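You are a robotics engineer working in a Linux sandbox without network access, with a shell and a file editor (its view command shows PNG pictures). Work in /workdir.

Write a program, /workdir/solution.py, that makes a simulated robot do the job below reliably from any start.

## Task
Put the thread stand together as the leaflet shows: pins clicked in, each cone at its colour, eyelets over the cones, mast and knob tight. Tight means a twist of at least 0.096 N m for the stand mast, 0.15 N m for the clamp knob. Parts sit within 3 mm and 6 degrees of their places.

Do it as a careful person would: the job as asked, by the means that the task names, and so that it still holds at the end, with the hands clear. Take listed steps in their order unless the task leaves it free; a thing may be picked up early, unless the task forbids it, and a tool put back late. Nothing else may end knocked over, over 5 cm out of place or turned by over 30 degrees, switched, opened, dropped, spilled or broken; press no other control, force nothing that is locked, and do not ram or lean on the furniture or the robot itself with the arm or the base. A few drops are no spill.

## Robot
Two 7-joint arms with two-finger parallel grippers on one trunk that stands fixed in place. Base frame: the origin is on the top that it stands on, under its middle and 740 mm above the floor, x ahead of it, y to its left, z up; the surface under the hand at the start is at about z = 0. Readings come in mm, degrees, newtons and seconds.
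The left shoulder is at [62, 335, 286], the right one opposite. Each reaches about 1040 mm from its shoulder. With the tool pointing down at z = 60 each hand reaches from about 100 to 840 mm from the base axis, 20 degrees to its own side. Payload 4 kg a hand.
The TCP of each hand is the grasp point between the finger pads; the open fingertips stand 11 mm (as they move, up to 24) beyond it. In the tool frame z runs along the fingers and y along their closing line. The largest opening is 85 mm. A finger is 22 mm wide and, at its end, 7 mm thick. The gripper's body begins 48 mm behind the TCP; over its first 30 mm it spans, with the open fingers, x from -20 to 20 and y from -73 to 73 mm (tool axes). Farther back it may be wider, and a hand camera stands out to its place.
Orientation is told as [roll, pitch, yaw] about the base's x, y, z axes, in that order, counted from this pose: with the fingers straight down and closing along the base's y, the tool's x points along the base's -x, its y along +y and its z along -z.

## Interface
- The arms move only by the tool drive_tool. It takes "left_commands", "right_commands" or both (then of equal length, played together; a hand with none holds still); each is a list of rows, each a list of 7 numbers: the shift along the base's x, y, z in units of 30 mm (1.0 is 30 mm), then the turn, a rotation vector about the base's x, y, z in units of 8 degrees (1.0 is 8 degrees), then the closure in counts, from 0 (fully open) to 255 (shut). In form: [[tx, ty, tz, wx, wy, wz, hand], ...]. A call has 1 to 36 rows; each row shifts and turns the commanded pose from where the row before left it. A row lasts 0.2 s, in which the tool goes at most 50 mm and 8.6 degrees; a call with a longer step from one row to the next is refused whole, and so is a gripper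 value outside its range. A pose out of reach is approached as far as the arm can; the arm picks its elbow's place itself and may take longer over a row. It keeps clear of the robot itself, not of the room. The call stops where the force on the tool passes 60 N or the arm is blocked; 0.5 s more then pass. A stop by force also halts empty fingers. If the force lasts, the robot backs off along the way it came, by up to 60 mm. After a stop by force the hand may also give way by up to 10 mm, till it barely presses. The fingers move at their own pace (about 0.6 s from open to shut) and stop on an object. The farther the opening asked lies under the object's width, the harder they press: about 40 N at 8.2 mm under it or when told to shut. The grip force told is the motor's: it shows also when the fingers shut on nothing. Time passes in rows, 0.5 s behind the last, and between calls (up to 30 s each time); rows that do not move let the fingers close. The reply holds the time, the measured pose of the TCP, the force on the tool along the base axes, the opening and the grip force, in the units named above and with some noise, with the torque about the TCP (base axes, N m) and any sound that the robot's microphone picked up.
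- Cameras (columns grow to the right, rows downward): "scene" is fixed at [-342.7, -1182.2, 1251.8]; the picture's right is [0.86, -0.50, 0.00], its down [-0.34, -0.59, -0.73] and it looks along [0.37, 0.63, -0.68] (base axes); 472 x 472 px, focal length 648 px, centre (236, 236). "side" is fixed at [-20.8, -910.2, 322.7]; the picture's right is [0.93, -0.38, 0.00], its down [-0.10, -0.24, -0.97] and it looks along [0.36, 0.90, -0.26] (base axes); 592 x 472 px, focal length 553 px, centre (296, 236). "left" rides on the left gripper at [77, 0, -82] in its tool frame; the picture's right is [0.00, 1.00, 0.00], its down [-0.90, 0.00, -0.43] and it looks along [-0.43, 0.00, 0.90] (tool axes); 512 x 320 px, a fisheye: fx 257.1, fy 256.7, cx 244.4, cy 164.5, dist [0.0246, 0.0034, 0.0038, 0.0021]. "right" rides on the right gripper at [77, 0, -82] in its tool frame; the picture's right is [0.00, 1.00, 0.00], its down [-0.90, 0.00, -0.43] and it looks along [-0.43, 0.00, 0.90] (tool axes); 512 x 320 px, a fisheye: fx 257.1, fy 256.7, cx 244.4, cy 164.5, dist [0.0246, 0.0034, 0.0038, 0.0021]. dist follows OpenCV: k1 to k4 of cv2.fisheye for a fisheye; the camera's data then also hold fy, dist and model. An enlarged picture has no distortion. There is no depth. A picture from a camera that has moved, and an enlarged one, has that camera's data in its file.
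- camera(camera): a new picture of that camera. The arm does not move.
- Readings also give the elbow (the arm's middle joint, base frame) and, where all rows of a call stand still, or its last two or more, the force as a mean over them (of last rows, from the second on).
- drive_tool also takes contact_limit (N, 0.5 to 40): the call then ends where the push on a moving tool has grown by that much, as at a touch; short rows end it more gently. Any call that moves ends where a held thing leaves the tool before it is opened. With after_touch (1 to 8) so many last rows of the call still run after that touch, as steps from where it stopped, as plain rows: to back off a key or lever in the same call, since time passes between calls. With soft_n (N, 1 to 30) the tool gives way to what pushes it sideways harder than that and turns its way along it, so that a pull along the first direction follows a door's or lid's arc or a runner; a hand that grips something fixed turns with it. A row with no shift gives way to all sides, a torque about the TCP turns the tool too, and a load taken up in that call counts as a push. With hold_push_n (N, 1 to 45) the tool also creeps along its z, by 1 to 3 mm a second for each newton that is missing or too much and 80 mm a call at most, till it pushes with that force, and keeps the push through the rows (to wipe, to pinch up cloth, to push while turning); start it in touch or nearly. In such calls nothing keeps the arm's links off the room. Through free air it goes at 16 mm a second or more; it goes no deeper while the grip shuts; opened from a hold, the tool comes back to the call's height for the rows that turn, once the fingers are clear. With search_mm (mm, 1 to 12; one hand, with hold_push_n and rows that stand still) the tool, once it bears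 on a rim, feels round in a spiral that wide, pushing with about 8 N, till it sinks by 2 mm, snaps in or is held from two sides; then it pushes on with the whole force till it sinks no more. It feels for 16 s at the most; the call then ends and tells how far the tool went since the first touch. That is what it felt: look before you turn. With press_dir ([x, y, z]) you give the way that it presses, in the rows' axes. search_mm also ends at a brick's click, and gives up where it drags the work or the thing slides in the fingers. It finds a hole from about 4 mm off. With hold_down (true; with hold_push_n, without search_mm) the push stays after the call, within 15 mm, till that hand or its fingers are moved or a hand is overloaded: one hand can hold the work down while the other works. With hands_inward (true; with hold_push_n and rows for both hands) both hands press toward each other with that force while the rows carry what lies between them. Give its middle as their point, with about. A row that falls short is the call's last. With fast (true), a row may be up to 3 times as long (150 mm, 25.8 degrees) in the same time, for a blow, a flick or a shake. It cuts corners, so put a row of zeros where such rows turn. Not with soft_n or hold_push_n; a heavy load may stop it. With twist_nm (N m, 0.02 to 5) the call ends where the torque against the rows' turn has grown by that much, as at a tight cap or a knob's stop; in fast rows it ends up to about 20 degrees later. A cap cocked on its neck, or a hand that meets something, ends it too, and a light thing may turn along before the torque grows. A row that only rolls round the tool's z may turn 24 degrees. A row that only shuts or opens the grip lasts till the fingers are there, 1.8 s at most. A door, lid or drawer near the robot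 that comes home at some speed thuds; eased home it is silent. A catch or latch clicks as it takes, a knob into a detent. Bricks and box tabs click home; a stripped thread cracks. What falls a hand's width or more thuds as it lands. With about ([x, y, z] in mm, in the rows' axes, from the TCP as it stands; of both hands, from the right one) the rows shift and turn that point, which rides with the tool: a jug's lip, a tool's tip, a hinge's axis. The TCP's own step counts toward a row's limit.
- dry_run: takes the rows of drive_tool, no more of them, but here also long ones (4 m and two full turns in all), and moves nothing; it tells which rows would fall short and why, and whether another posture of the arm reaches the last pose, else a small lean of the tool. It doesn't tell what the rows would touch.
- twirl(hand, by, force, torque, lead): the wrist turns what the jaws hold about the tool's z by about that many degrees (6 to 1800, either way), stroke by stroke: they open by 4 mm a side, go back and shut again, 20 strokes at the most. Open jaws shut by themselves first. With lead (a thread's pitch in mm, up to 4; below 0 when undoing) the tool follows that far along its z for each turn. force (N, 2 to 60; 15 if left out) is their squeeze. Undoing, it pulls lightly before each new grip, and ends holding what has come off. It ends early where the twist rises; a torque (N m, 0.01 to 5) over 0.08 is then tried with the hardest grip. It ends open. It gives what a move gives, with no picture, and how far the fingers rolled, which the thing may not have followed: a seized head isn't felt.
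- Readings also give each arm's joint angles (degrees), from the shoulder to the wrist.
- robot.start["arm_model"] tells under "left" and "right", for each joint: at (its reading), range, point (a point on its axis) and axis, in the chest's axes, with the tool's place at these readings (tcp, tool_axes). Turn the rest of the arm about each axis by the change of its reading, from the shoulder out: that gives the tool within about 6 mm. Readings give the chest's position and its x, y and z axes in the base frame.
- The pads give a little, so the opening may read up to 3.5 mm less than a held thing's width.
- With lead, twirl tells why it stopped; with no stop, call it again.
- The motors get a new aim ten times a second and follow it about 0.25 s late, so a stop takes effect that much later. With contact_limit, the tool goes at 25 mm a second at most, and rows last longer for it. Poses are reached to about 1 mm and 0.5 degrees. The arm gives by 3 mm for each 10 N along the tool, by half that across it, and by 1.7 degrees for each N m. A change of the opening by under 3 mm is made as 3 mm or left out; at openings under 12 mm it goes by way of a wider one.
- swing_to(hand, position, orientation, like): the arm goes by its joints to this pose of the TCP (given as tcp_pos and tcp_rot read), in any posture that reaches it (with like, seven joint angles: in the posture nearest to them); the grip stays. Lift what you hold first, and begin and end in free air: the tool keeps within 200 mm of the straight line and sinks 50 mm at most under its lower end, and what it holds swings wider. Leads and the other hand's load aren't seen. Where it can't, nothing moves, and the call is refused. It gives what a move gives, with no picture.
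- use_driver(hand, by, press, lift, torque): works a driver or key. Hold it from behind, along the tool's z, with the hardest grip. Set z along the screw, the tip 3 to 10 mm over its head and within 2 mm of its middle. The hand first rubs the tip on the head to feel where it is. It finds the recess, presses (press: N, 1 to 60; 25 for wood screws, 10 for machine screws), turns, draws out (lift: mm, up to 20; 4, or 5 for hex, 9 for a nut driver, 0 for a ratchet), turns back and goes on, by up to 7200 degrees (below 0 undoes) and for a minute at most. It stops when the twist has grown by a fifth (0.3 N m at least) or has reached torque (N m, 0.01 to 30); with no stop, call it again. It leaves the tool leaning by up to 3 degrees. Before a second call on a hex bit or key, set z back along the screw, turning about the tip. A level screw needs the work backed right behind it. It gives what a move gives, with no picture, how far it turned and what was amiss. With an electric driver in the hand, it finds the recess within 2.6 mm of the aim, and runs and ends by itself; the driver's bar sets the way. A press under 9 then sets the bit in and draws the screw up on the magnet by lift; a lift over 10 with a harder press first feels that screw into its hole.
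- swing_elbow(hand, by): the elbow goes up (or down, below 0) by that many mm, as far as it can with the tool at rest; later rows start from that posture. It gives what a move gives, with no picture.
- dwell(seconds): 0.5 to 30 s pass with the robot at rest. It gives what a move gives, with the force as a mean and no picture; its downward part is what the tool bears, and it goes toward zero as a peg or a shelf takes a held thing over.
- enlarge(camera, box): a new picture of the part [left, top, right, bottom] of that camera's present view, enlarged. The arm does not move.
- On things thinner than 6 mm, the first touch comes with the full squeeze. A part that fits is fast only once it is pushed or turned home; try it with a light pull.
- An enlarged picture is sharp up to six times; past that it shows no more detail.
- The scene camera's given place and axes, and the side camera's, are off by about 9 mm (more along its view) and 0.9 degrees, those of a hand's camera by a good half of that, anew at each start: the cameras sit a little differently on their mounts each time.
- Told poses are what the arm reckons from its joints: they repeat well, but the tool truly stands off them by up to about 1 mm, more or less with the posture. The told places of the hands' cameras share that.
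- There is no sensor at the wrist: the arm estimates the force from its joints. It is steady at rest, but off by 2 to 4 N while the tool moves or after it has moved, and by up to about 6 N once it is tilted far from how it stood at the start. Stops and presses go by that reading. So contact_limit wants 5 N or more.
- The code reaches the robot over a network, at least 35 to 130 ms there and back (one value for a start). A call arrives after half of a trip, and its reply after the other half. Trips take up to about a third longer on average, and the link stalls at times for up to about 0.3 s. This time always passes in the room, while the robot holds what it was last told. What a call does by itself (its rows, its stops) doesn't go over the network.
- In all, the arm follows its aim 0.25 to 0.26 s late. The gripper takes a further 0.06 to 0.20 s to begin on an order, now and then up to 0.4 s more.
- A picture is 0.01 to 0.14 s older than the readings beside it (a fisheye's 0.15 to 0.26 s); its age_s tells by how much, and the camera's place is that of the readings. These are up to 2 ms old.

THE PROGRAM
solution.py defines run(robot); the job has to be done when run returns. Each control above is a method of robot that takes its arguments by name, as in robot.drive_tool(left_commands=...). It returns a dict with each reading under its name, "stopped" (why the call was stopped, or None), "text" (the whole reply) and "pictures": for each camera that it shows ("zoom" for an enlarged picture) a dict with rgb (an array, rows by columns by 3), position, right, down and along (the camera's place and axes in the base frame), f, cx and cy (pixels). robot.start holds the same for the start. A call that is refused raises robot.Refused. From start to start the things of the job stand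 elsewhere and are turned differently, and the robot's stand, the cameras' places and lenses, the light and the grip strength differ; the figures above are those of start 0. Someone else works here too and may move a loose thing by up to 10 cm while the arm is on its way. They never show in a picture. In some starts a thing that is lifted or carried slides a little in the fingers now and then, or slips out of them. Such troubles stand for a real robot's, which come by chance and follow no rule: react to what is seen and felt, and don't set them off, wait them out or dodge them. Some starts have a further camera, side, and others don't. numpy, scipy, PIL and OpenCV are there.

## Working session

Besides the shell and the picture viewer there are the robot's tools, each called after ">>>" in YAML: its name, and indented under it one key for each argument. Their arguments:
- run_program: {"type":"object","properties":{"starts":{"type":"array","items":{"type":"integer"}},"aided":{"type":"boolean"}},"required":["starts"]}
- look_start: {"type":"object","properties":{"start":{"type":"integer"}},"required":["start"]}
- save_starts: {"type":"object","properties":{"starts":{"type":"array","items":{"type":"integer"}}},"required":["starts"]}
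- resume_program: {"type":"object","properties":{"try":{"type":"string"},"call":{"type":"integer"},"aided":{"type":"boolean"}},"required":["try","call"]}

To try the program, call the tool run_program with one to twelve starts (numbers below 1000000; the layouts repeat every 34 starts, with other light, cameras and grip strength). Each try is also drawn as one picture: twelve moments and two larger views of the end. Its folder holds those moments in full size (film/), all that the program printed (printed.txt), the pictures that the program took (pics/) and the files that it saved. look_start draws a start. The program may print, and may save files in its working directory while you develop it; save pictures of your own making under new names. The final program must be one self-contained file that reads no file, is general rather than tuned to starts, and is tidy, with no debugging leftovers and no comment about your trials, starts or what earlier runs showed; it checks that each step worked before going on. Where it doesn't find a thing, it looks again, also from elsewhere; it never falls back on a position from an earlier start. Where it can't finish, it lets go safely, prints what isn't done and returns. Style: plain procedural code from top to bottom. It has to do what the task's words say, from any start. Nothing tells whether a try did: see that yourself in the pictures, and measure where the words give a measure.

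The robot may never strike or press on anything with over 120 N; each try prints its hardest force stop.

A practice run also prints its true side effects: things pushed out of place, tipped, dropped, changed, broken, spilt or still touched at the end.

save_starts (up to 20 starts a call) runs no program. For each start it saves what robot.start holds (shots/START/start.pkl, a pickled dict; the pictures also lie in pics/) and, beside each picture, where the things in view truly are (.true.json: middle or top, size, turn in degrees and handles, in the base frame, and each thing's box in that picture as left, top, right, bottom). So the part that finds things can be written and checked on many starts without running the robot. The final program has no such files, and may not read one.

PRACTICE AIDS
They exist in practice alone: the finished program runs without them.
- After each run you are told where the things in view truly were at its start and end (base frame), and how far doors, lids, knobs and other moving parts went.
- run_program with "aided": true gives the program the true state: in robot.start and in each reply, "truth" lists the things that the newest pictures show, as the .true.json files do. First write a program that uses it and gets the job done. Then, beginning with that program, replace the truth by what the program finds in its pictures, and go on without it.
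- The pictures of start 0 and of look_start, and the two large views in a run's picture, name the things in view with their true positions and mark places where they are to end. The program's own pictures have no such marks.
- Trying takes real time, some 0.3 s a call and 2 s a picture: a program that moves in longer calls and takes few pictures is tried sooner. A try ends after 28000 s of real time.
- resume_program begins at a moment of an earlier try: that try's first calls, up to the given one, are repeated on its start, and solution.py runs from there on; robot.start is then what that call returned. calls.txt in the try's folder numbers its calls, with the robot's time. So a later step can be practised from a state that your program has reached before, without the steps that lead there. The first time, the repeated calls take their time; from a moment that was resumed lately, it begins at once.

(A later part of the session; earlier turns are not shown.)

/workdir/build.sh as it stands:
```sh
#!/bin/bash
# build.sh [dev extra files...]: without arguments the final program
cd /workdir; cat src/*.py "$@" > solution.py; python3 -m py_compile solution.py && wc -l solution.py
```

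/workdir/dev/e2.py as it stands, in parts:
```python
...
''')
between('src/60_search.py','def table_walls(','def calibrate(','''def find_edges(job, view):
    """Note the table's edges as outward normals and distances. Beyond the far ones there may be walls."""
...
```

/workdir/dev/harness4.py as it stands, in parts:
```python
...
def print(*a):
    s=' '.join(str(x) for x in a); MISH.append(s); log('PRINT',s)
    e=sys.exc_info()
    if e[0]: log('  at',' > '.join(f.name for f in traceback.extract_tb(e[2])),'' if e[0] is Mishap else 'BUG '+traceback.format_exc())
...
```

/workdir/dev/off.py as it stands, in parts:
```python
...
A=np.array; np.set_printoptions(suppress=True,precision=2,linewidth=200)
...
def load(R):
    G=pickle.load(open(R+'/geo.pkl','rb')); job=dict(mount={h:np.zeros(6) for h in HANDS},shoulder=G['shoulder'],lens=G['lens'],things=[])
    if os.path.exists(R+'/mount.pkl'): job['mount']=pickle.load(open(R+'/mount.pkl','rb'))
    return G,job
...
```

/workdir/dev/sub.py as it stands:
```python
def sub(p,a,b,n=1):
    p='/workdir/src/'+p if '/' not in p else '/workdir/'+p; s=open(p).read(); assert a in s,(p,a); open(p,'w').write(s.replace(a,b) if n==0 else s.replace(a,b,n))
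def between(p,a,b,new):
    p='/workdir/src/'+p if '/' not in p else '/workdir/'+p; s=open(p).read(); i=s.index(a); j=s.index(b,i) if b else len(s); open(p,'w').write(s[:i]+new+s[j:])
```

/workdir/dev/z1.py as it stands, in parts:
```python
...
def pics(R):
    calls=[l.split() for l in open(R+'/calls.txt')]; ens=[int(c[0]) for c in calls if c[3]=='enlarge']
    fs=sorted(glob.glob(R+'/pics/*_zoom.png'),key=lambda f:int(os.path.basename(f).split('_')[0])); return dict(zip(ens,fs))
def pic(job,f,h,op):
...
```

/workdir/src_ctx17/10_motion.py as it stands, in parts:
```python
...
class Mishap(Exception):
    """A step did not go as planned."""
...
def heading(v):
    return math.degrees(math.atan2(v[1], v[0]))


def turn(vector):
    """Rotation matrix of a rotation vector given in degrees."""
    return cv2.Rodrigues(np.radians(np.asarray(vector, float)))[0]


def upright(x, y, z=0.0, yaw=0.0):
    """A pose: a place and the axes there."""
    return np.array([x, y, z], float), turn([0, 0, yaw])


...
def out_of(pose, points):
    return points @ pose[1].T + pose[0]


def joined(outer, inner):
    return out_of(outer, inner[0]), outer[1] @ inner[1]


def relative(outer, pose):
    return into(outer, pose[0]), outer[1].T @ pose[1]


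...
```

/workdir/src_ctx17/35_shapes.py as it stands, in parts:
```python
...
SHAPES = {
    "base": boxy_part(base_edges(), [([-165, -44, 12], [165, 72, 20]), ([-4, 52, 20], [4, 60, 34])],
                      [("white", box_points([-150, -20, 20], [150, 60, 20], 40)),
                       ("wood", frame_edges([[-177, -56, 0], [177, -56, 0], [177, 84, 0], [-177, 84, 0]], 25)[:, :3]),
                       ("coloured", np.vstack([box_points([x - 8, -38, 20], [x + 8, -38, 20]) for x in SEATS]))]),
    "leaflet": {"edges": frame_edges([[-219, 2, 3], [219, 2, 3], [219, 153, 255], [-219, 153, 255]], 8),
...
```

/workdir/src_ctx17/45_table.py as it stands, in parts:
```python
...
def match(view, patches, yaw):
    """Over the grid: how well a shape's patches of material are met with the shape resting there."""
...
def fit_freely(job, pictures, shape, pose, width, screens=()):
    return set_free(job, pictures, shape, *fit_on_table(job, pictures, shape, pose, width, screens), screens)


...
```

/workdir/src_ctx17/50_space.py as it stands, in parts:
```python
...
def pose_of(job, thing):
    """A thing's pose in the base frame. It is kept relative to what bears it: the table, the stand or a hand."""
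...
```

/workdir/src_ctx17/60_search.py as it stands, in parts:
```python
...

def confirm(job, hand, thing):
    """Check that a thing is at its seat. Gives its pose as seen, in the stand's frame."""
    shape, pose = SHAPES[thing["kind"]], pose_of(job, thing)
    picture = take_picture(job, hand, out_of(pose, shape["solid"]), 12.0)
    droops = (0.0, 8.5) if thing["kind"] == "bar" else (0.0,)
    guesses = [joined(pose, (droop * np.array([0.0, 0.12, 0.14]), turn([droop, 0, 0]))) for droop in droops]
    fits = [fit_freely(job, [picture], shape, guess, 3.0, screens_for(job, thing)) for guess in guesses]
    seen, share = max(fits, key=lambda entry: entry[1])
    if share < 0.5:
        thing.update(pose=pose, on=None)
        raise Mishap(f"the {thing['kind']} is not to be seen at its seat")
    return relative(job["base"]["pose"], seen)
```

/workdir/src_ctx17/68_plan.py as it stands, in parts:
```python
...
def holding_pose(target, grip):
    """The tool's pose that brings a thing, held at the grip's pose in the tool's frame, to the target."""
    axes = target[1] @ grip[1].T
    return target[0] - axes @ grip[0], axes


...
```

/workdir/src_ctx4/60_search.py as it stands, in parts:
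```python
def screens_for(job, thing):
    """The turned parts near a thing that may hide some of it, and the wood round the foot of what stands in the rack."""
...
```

View /workdir/tmp/m.png

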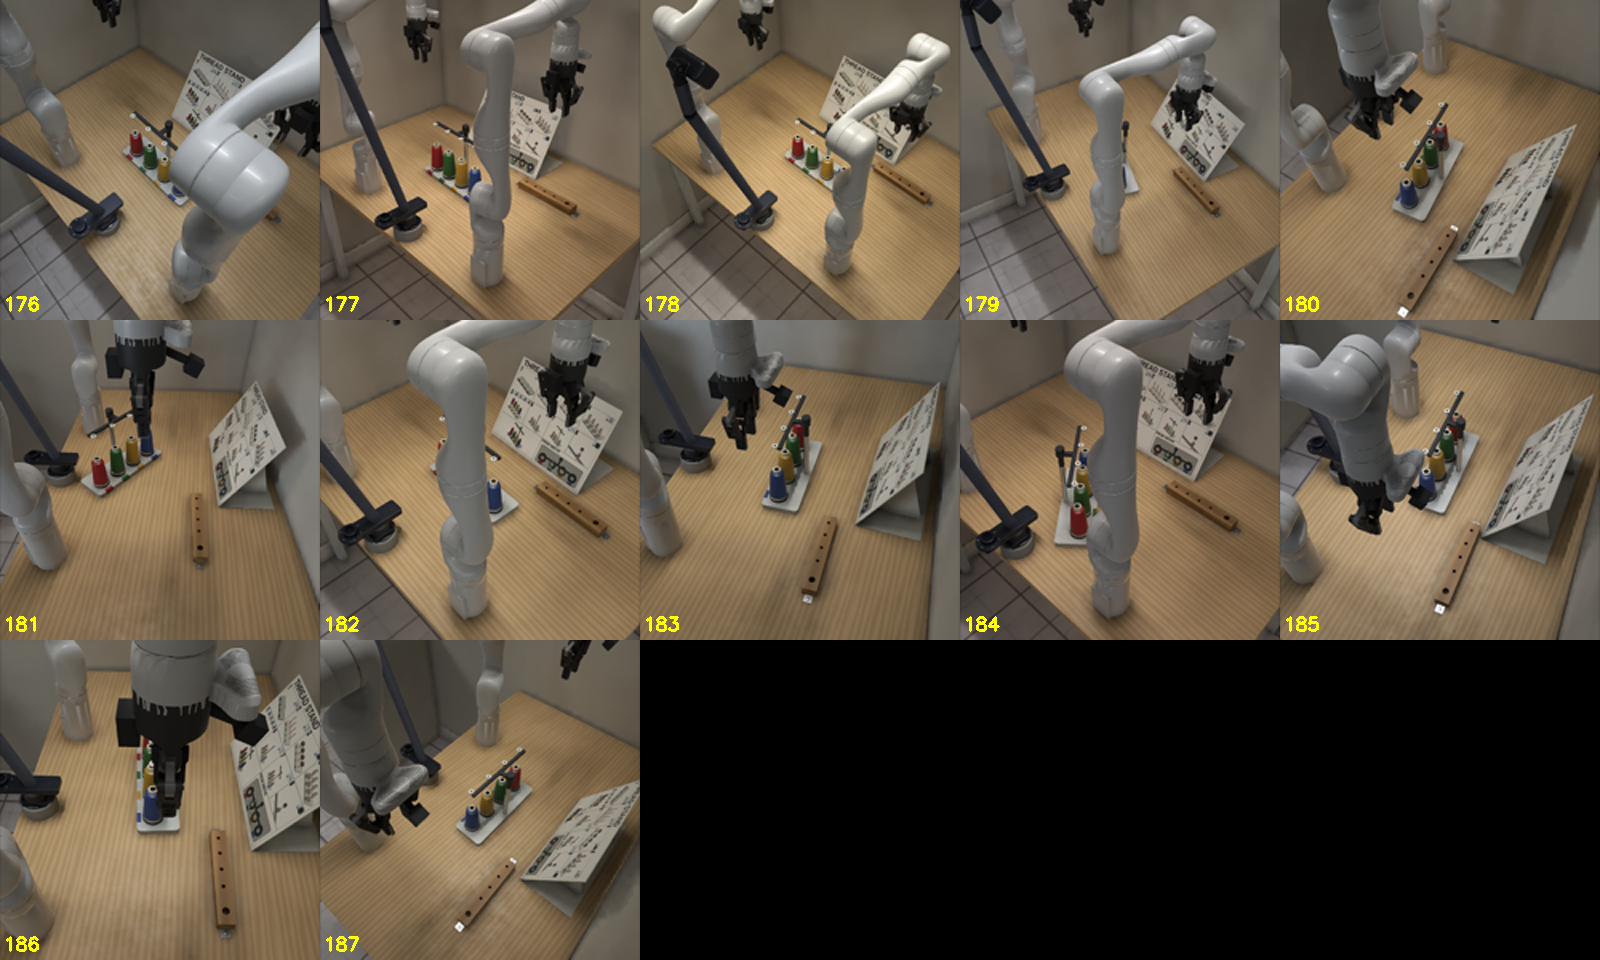

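```bash
cd /workdir && python3 - <<'E'
import glob,os,cv2,numpy as np
ims=[]
for R in sorted(glob.glob('runs/057_start*')):
    fs=sorted(glob.glob(R+'/pics/*_zoom.png'),key=lambda f:int(os.path.basename(f).split('_')[0]))
    im=cv2.imread(fs[-2]); s=400/max(im.shape[:2]); im=cv2.resize(im,None,fx=s,fy=s,interpolation=cv2.INTER_AREA)
    c=np.zeros((400,400,3),np.uint8); c[:im.shape[0],:im.shape[1]]=im[:400,:400]; cv2.putText(c,R[-3:],(3,20),0,0.7,(0,255,255),2); ims.append(c)
cv2.imwrite('tmp/m.png',np.vstack([np.hstack(ims[k:k+4]) for k in range(0,12,4)]))
# true end places as told: base x,y,yaw | cones | bar x,y,yaw
T={176:((285,30,-90),[(272,150),(272,69),(271,-9),(271,-90)],(301,30,-91)),
177:((327,104,-93),[(319,224),(315,144),(310,65),(305,-15)],(343,102,-93)),
178:((336,-20,-90),[(321,99),(321,19),(321,-60),(320,-140)],(352,-21,-89)),
179:((287,-20,-107),[(308,99),(285,22),(262,-54),(239,-131)],(303,-25,-107)),
180:((331,-148,-83),[(304,-31),(312,-111),(322,-190),(332,-269)],(348,-146,-84)),
181:((222,62,51),[(157,-40),(209,24),(259,84),(309,147)],(210,73,52)),
182:((337,-27,-92),[(327,94),(324,13),(322,-66),(320,-146)],(354,-28,-92)),
183:((335,30,-90),[(321,149),(322,69),(322,-11),(321,-90)],(352,30,-90)),
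184:((234,-19,41),[(152,-108),(213,-57),(273,-4),(334,48)],(223,-6,40)),
185:((289,131,-90),[(274,250),(275,171),(274,91),(277,11)],(306,130,-89)),
186:((329,81,-87),[(308,199),(312,120),(317,40),(322,-39)],(346,82,-87)),
187:((319,59,-92),[(309,179),(307,99),(303,20),(302,-61)],(336,58,-93))}
for s,(b,C,g) in T.items():
    a=np.radians(b[2]); ex=np.array([np.cos(a),np.sin(a)]); ey=np.array([-ex[1],ex[0]]); o=np.array(b[:2])-14*ey
    print(s,'cones off',np.round([np.linalg.norm(o+x*ex-c) for x,c in zip((-120,-40,40,120),C)],1),'bar off',round(np.linalg.norm(o+30.25*ey-g[:2]),1),'deg',g[2]-b[2])
E
grep twirl runs/057_start179/calls.txt | cut -c1-200; cat runs/057_start1*/printed.txt | sort | uniq -c
```

```text
176 cones off [1.  1.4 1.  0. ] bar off 0.2 deg -1
177 cones off [0.6 0.7 0.9 1.7] bar off 1.2 deg 0
178 cones off [1.4 1.4 1.  2. ] bar off 1.0 deg 1
179 cones off [0.7 0.5 0.2 0.6] bar off 0.5 deg 0
180 cones off [1.6 1.  0.6 0.3] bar off 0.9 deg -1
181 cones off [0.4 2.3 1.  0.8] bar off 1.0 deg 1
182 cones off [0.6 0.6 0.6 1.3] bar off 0.9 deg 0
183 cones off [1.  1.4 1.4 0. ] bar off 0.8 deg 0
184 cones off [0.7 1.2 0.8 1.2] bar off 0.8 deg -1
185 cones off [1.4 0.  1.  2. ] bar off 1.2 deg 1
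186 cones off [1.3 0.9 0.3 0.9] bar off 0.8 deg 0
187 cones off [0.5 0.8 0.8 1.3] bar off 0.9 deg -1
613 987.3 s twirl
615 1058.2 s twirl
617 1095.6 s twirl
725 1292.9 s twirl
727 1360.4 s twirl
729 1429.5 s twirl
731 1471.9 s twirl
      1 the guide bar: the bar is not to be seen at its seat
      1 the guide bar: the bar is not where it was
      1 the knob: no hand gets to its place at the base
      1 the knob: the guide bar is 1.5 degrees askew
      1 the knob: the left hand has no clear way
      1 the pad at the blue mark: the pad is not where it was
      1 the pad at the green mark: the fingers did not get hold of the pad
      1 the pad at the red mark: the pad is not where it was
      1 the pad at the red mark: the pad slipped out of the right hand
      1 the pin at the blue mark: the pin slipped out of the right hand
      1 the pin at the red mark: the pin slipped out of the left hand
```

View /workdir/tmp/m.png

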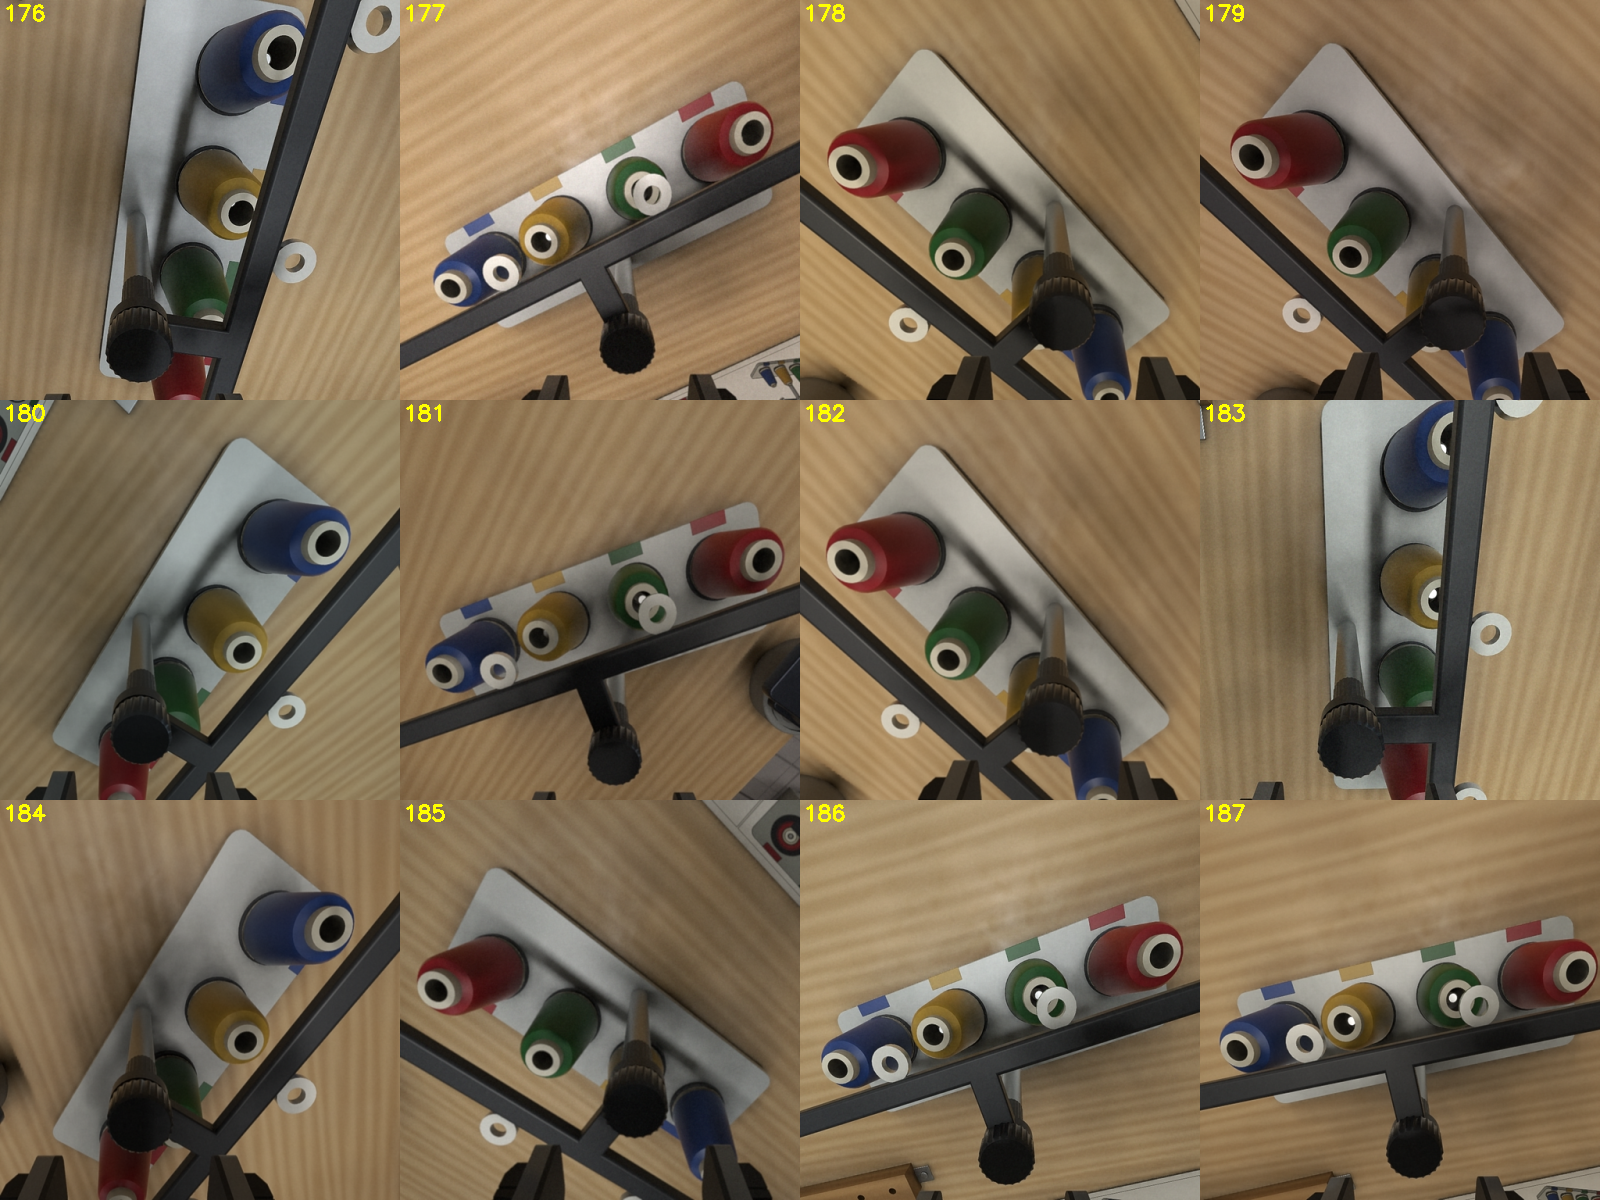

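```bash
cd /workdir; python3 - <<'E'
import glob,os,cv2,numpy as np
R='runs/057_start179'
calls=[l.split() for l in open(R+'/calls.txt')]; ens=[int(c[0]) for c in calls if c[3]=='enlarge']
fs=sorted(glob.glob(R+'/pics/*_zoom.png'),key=lambda f:int(os.path.basename(f).split('_')[0]))
print(len(ens),len(fs)); ims=[]
for n,f in list(zip(ens[::-1],fs[::-1]))[::-1]:
    if 618<n<725:
        im=cv2.imread(f); s=260/max(im.shape[:2]); im=cv2.resize(im,None,fx=s,fy=s,interpolation=cv2.INTER_AREA)[:260,:260]
        c=np.zeros((260,260,3),np.uint8); c[:im.shape[0],:im.shape[1]]=im; cv2.putText(c,str(n),(3,18),0,0.6,(0,255,255),2); ims.append(c)
ims=ims[:24]; ims+=[ims[0]*0]*(-len(ims)%6)
cv2.imwrite('tmp/m.png',np.vstack([np.hstack(ims[k:k+6]) for k in range(0,len(ims),6)]))
E
```

```text
161 161
```

View /workdir/tmp/m.png

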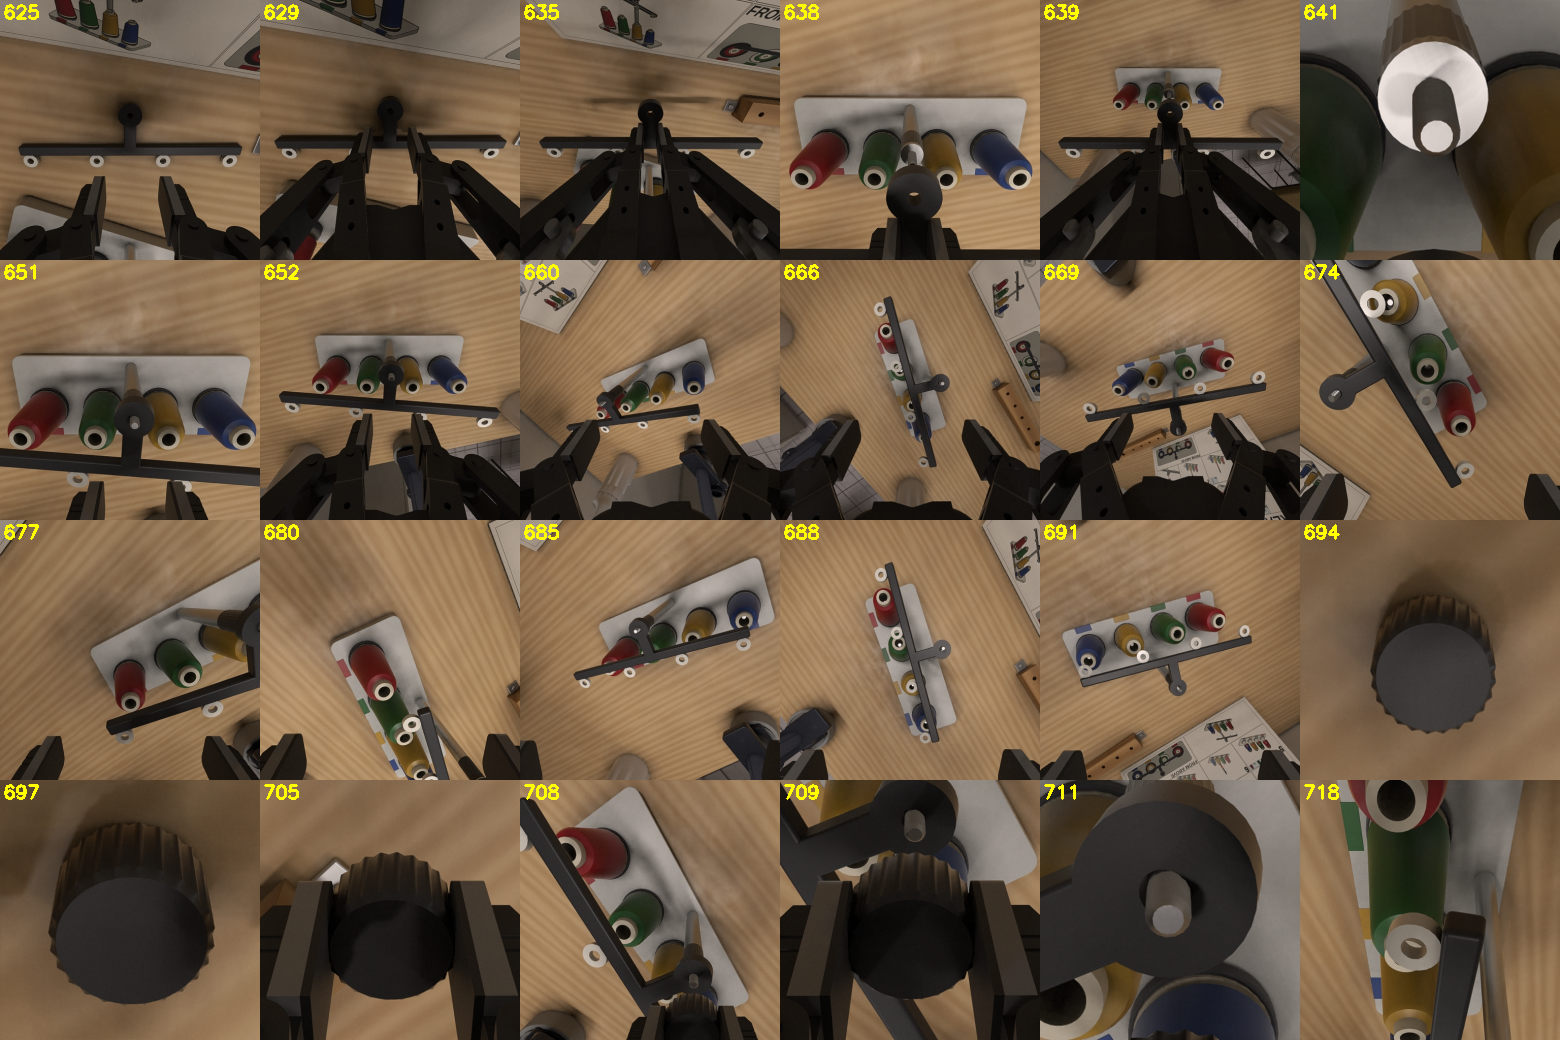

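```bash
cd /workdir && grep -n "def fit_on_table" -A16 src/45_table.py; grep -n "def set_free" -A12 src/45_table.py; python3 - <<'E'
s=open('src/60_search.py').read()
a=s.index('def confirm(')
s=s[:a]+'''def confirm(job, hand, thing):
    """Check that a thing is at its seat, where the guide bar may droop and swing. Gives its pose in the stand's frame."""
    shape, pose = SHAPES[thing["kind"]], pose_of(job, thing)
    picture = take_picture(job, hand, out_of(pose, shape["solid"]), 12.0)
    droops, swings = ((0.0, 8.5), np.arange(-30.0, 31.0, 3.0)) if thing["kind"] == "bar" else ((0.0,), (0.0,))
    seen, share = pose, 0.0
    for swing in sorted(swings, key=abs):
        swung = joined(pose, upright(0, 0, 0, swing))
        guesses = [joined(swung, (droop * np.array([0.0, 0.12, 0.14]), turn([droop, 0, 0]))) for droop in droops]
        fits = [fit_freely(job, [picture], shape, guess, 3.0, screens_for(job, thing)) for guess in guesses]
        seen, share = max([(seen, share), *fits], key=lambda entry: entry[1])
        if share > 0.7:
            break
    if share < 0.5:
        thing.update(pose=pose, on=None)
        raise Mishap(f"the {thing['kind']} is not to be seen at its seat")
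    return relative(job["base"]["pose"], seen)
'''
open('src/60_search.py','w').write(s)
E
cat > dev/z3.py <<'E'
exec(open('/workdir/dev/off.py').read())
import re
for R in sorted(glob.glob('/workdir/runs/053_start*'))[:7]:
    ns=sorted({int(m[1]) for l in open(R+'/log.txt') for m in [re.match(r'\[(\d+) \d+\] free bar',l)] if m})
    for n in ns[:2]:
        d=pickle.load(open(f'{R}/free{n:03d}.pkl','rb')); g=(8.5*A([0,.12,.14]),turn([8.5,0,0])); pose=holding_pose(d['pose'],g); out=[]
        take_picture=lambda *a: d['P'][0]; screens_for=lambda *a: d['screens']
        for off in (0,4.5,-11,22,'gone'):
            base=joined(pose,upright(0,0,0,-off)) if off!='gone' else joined(pose,upright(0,60,-80))
            job={'mount':d['mount'],'base':{'pose':base}}; t=time.process_time()
            try: out.append(f"{heading(confirm(job,'left',dict(kind='bar',on='stand',pose=upright(0,0,0)))[1][:,0])-(off if off!='gone' else 0):.2f}")
            except Mishap: out.append('lost')
            out[-1]+=f'({time.process_time()-t:.0f}s)'
        print(R[-3:],n,*out)
E
./build.sh; python3 dev/z3.py; grep -h "free bar" runs/05[3]_*/log.txt runs/049*/log.txt | awk '{k=$1; s=$NF; if(s>m[k])m[k]=s} END{for(k in m)printf "%s\n",m[k]}' | sort -n | head -8 | tr '\n' ' '
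```

```text
154:def fit_on_table(job, pictures, shape, pose, width, screens=()):
155-    """Seek the shape's edges within a width round a pose and fit them. Gives the pose and the share of edges met."""
156-    freedoms, grids = ON_TABLE, [np.linspace(-width, width, 21)] * 2
157-    if "round" not in shape or abs(pose[1][2, 2]) < 0.99:
158-        swing = math.degrees(width / max(shape["size"] / 2.0, 30.0))
159-        freedoms = np.vstack([ON_TABLE, about(UP, middle_of(shape, pose), pose)])
160-        grids = [np.linspace(-width, width, 13)] * 2 + [np.linspace(-swing, swing, 9)]
161-    pose = search_pose(job, pictures, shape, pose, freedoms, grids, screens)
162-    return refine_pose(job, pictures, shape, pose, freedoms, screens, 0.3 + width / 5.0)
163-
164-
165-def set_free(job, pictures, shape, pose, share, screens):
166-    """Where a fit on the table leaves many edges unmet, the shape may also lean or lie higher. Gives the better fit."""
167-    free = (pose, share)
168-    for reach in (7.0, 4.0) if share < 0.8 else ():
169-        free = refine_pose(job, pictures, shape, free[0], np.eye(6), screens, reach)
170-    sunk = min(0.0, out_of(free[0], shape["solid"])[:, 2].min())
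165:def set_free(job, pictures, shape, pose, share, screens):
166-    """Where a fit on the table leaves many edges unmet, the shape may also lean or lie higher. Gives the better fit."""
167-    free = (pose, share)
168-    for reach in (7.0, 4.0) if share < 0.8 else ():
169-        free = refine_pose(job, pictures, shape, free[0], np.eye(6), screens, reach)
170-    sunk = min(0.0, out_of(free[0], shape["solid"])[:, 2].min())
171-    return max((pose, share), (shifted(free[0], -sunk * UP), 0.85 * free[1]), key=lambda entry: entry[1])
172-
173-
174-def fit_freely(job, pictures, shape, pose, width, screens=()):
175-    return set_free(job, pictures, shape, *fit_on_table(job, pictures, shape, pose, width, screens), screens)
176-
177-
2209 solution.py
158 2020 -0.68(1s) -0.68(1s) -0.68(3s) -0.68(8s) lost(11s)
158 2069 0.35(0s) 0.35(1s) 0.35(3s) 0.35(7s) lost(11s)
164 830 -0.56(1s) -0.56(2s) -0.56(4s) -0.56(7s) lost(11s)
164 949 0.26(0s) 0.26(1s) 0.26(3s) 0.38(7s) lost(11s)
166 640 0.68(0s) 0.68(1s) 0.68(3s) 0.50(6s) lost(11s)
166 720 1.02(0s) 1.02(1s) 0.98(2s) 1.02(8s) lost(11s)
168 619 -0.43(0s) -0.43(1s) -0.43(3s) -0.96(6s) lost(10s)
168 704 0.80(0s) 0.85(0s) 1.85(2s) 0.85(7s) lost(11s)
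170 830 -0.10(1s) -0.10(2s) -0.09(3s) -0.31(7s) lost(11s)
170 882 0.55(0s) 0.58(1s) 0.58(2s) 0.58(7s) lost(11s)
171 652 0.45(0s) 0.35(2s) 0.48(2s) 0.48(7s) lost(10s)
171 706 0.90(0s) 1.00(2s) 0.90(3s) 0.90(7s) lost(12s)
0.70 0.71 0.73 0.79 0.80 0.82 0.82 0.83 
```

```bash
cd /workdir && python3 - <<'E'
import sys; sys.path.insert(0,'dev')
from sub import sub
sub('60_search.py','''        if share > 0.7:
            break
    if share < 0.5:''','''        if share > 0.85:
            break
    if share < 0.5:''')
E
./build.sh && python3 dev/lint.py | grep -v shadows; awk 'length>130' src/*.py; python3 dev/z3.py; grep -nE "open\(|pickle|truth|\btrial|debug|print\(" solution.py; grep -nE "^\s*#" solution.py; cp -r src src_ctx17b
```

```text
2209 solution.py
unused top {'run'}
158 2020 -0.68(11s) -0.68(11s) -0.68(11s) -0.68(11s) lost(11s)
158 2069 0.35(0s) 0.35(1s) 0.35(3s) 0.35(7s) lost(11s)
164 830 -0.56(10s) -0.56(10s) -0.56(11s) -0.56(11s) lost(11s)
164 949 0.26(0s) 0.26(2s) 0.26(3s) 0.26(8s) lost(12s)
166 640 0.68(0s) 0.68(1s) 0.68(3s) 0.68(8s) lost(11s)
166 720 1.02(0s) 1.02(1s) 1.02(3s) 1.02(8s) lost(11s)
168 619 -0.43(0s) -0.43(1s) -0.43(3s) -0.43(7s) lost(11s)
168 704 0.80(0s) 0.80(1s) 0.80(3s) 0.80(8s) lost(11s)
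170 830 -0.10(11s) -0.09(11s) -0.10(11s) -0.10(11s) lost(11s)
170 882 0.55(0s) 0.55(1s) 0.55(3s) 0.55(8s) lost(11s)
171 652 0.45(10s) 0.45(10s) 0.45(11s) 0.45(10s) lost(10s)
171 706 0.90(0s) 0.90(2s) 0.90(3s) 0.90(8s) lost(11s)
2184:            print(f"{name}: {mishap}")
2201:        print("not done: any of it, for the parts were not found")
2209:        print("not done:", ", ".join(name for name, _, _ in work))
22:# The robot
32:# The stand and the rack, each in its own frame
41:# Seeing
46:# Handling. A part is pinched at a height (contact, or one of lying) and a distance aside of its axis, with the
47:# fingertips some depth below. It goes onto a ring of some radius at the height entry, and is in after the dip.
64:# Poses and calls to the robot
183:# Cameras
237:# Fitting outlines to pictures
427:# The shapes of the things
568:# Finding things on the table
780:# Room for the arms
1037:# Moving
1150:# Looking
1426:# Looking at what a hand holds
1495:# Planning how to take and place things
1677:# Handling things
1881:# The steps of the job
```

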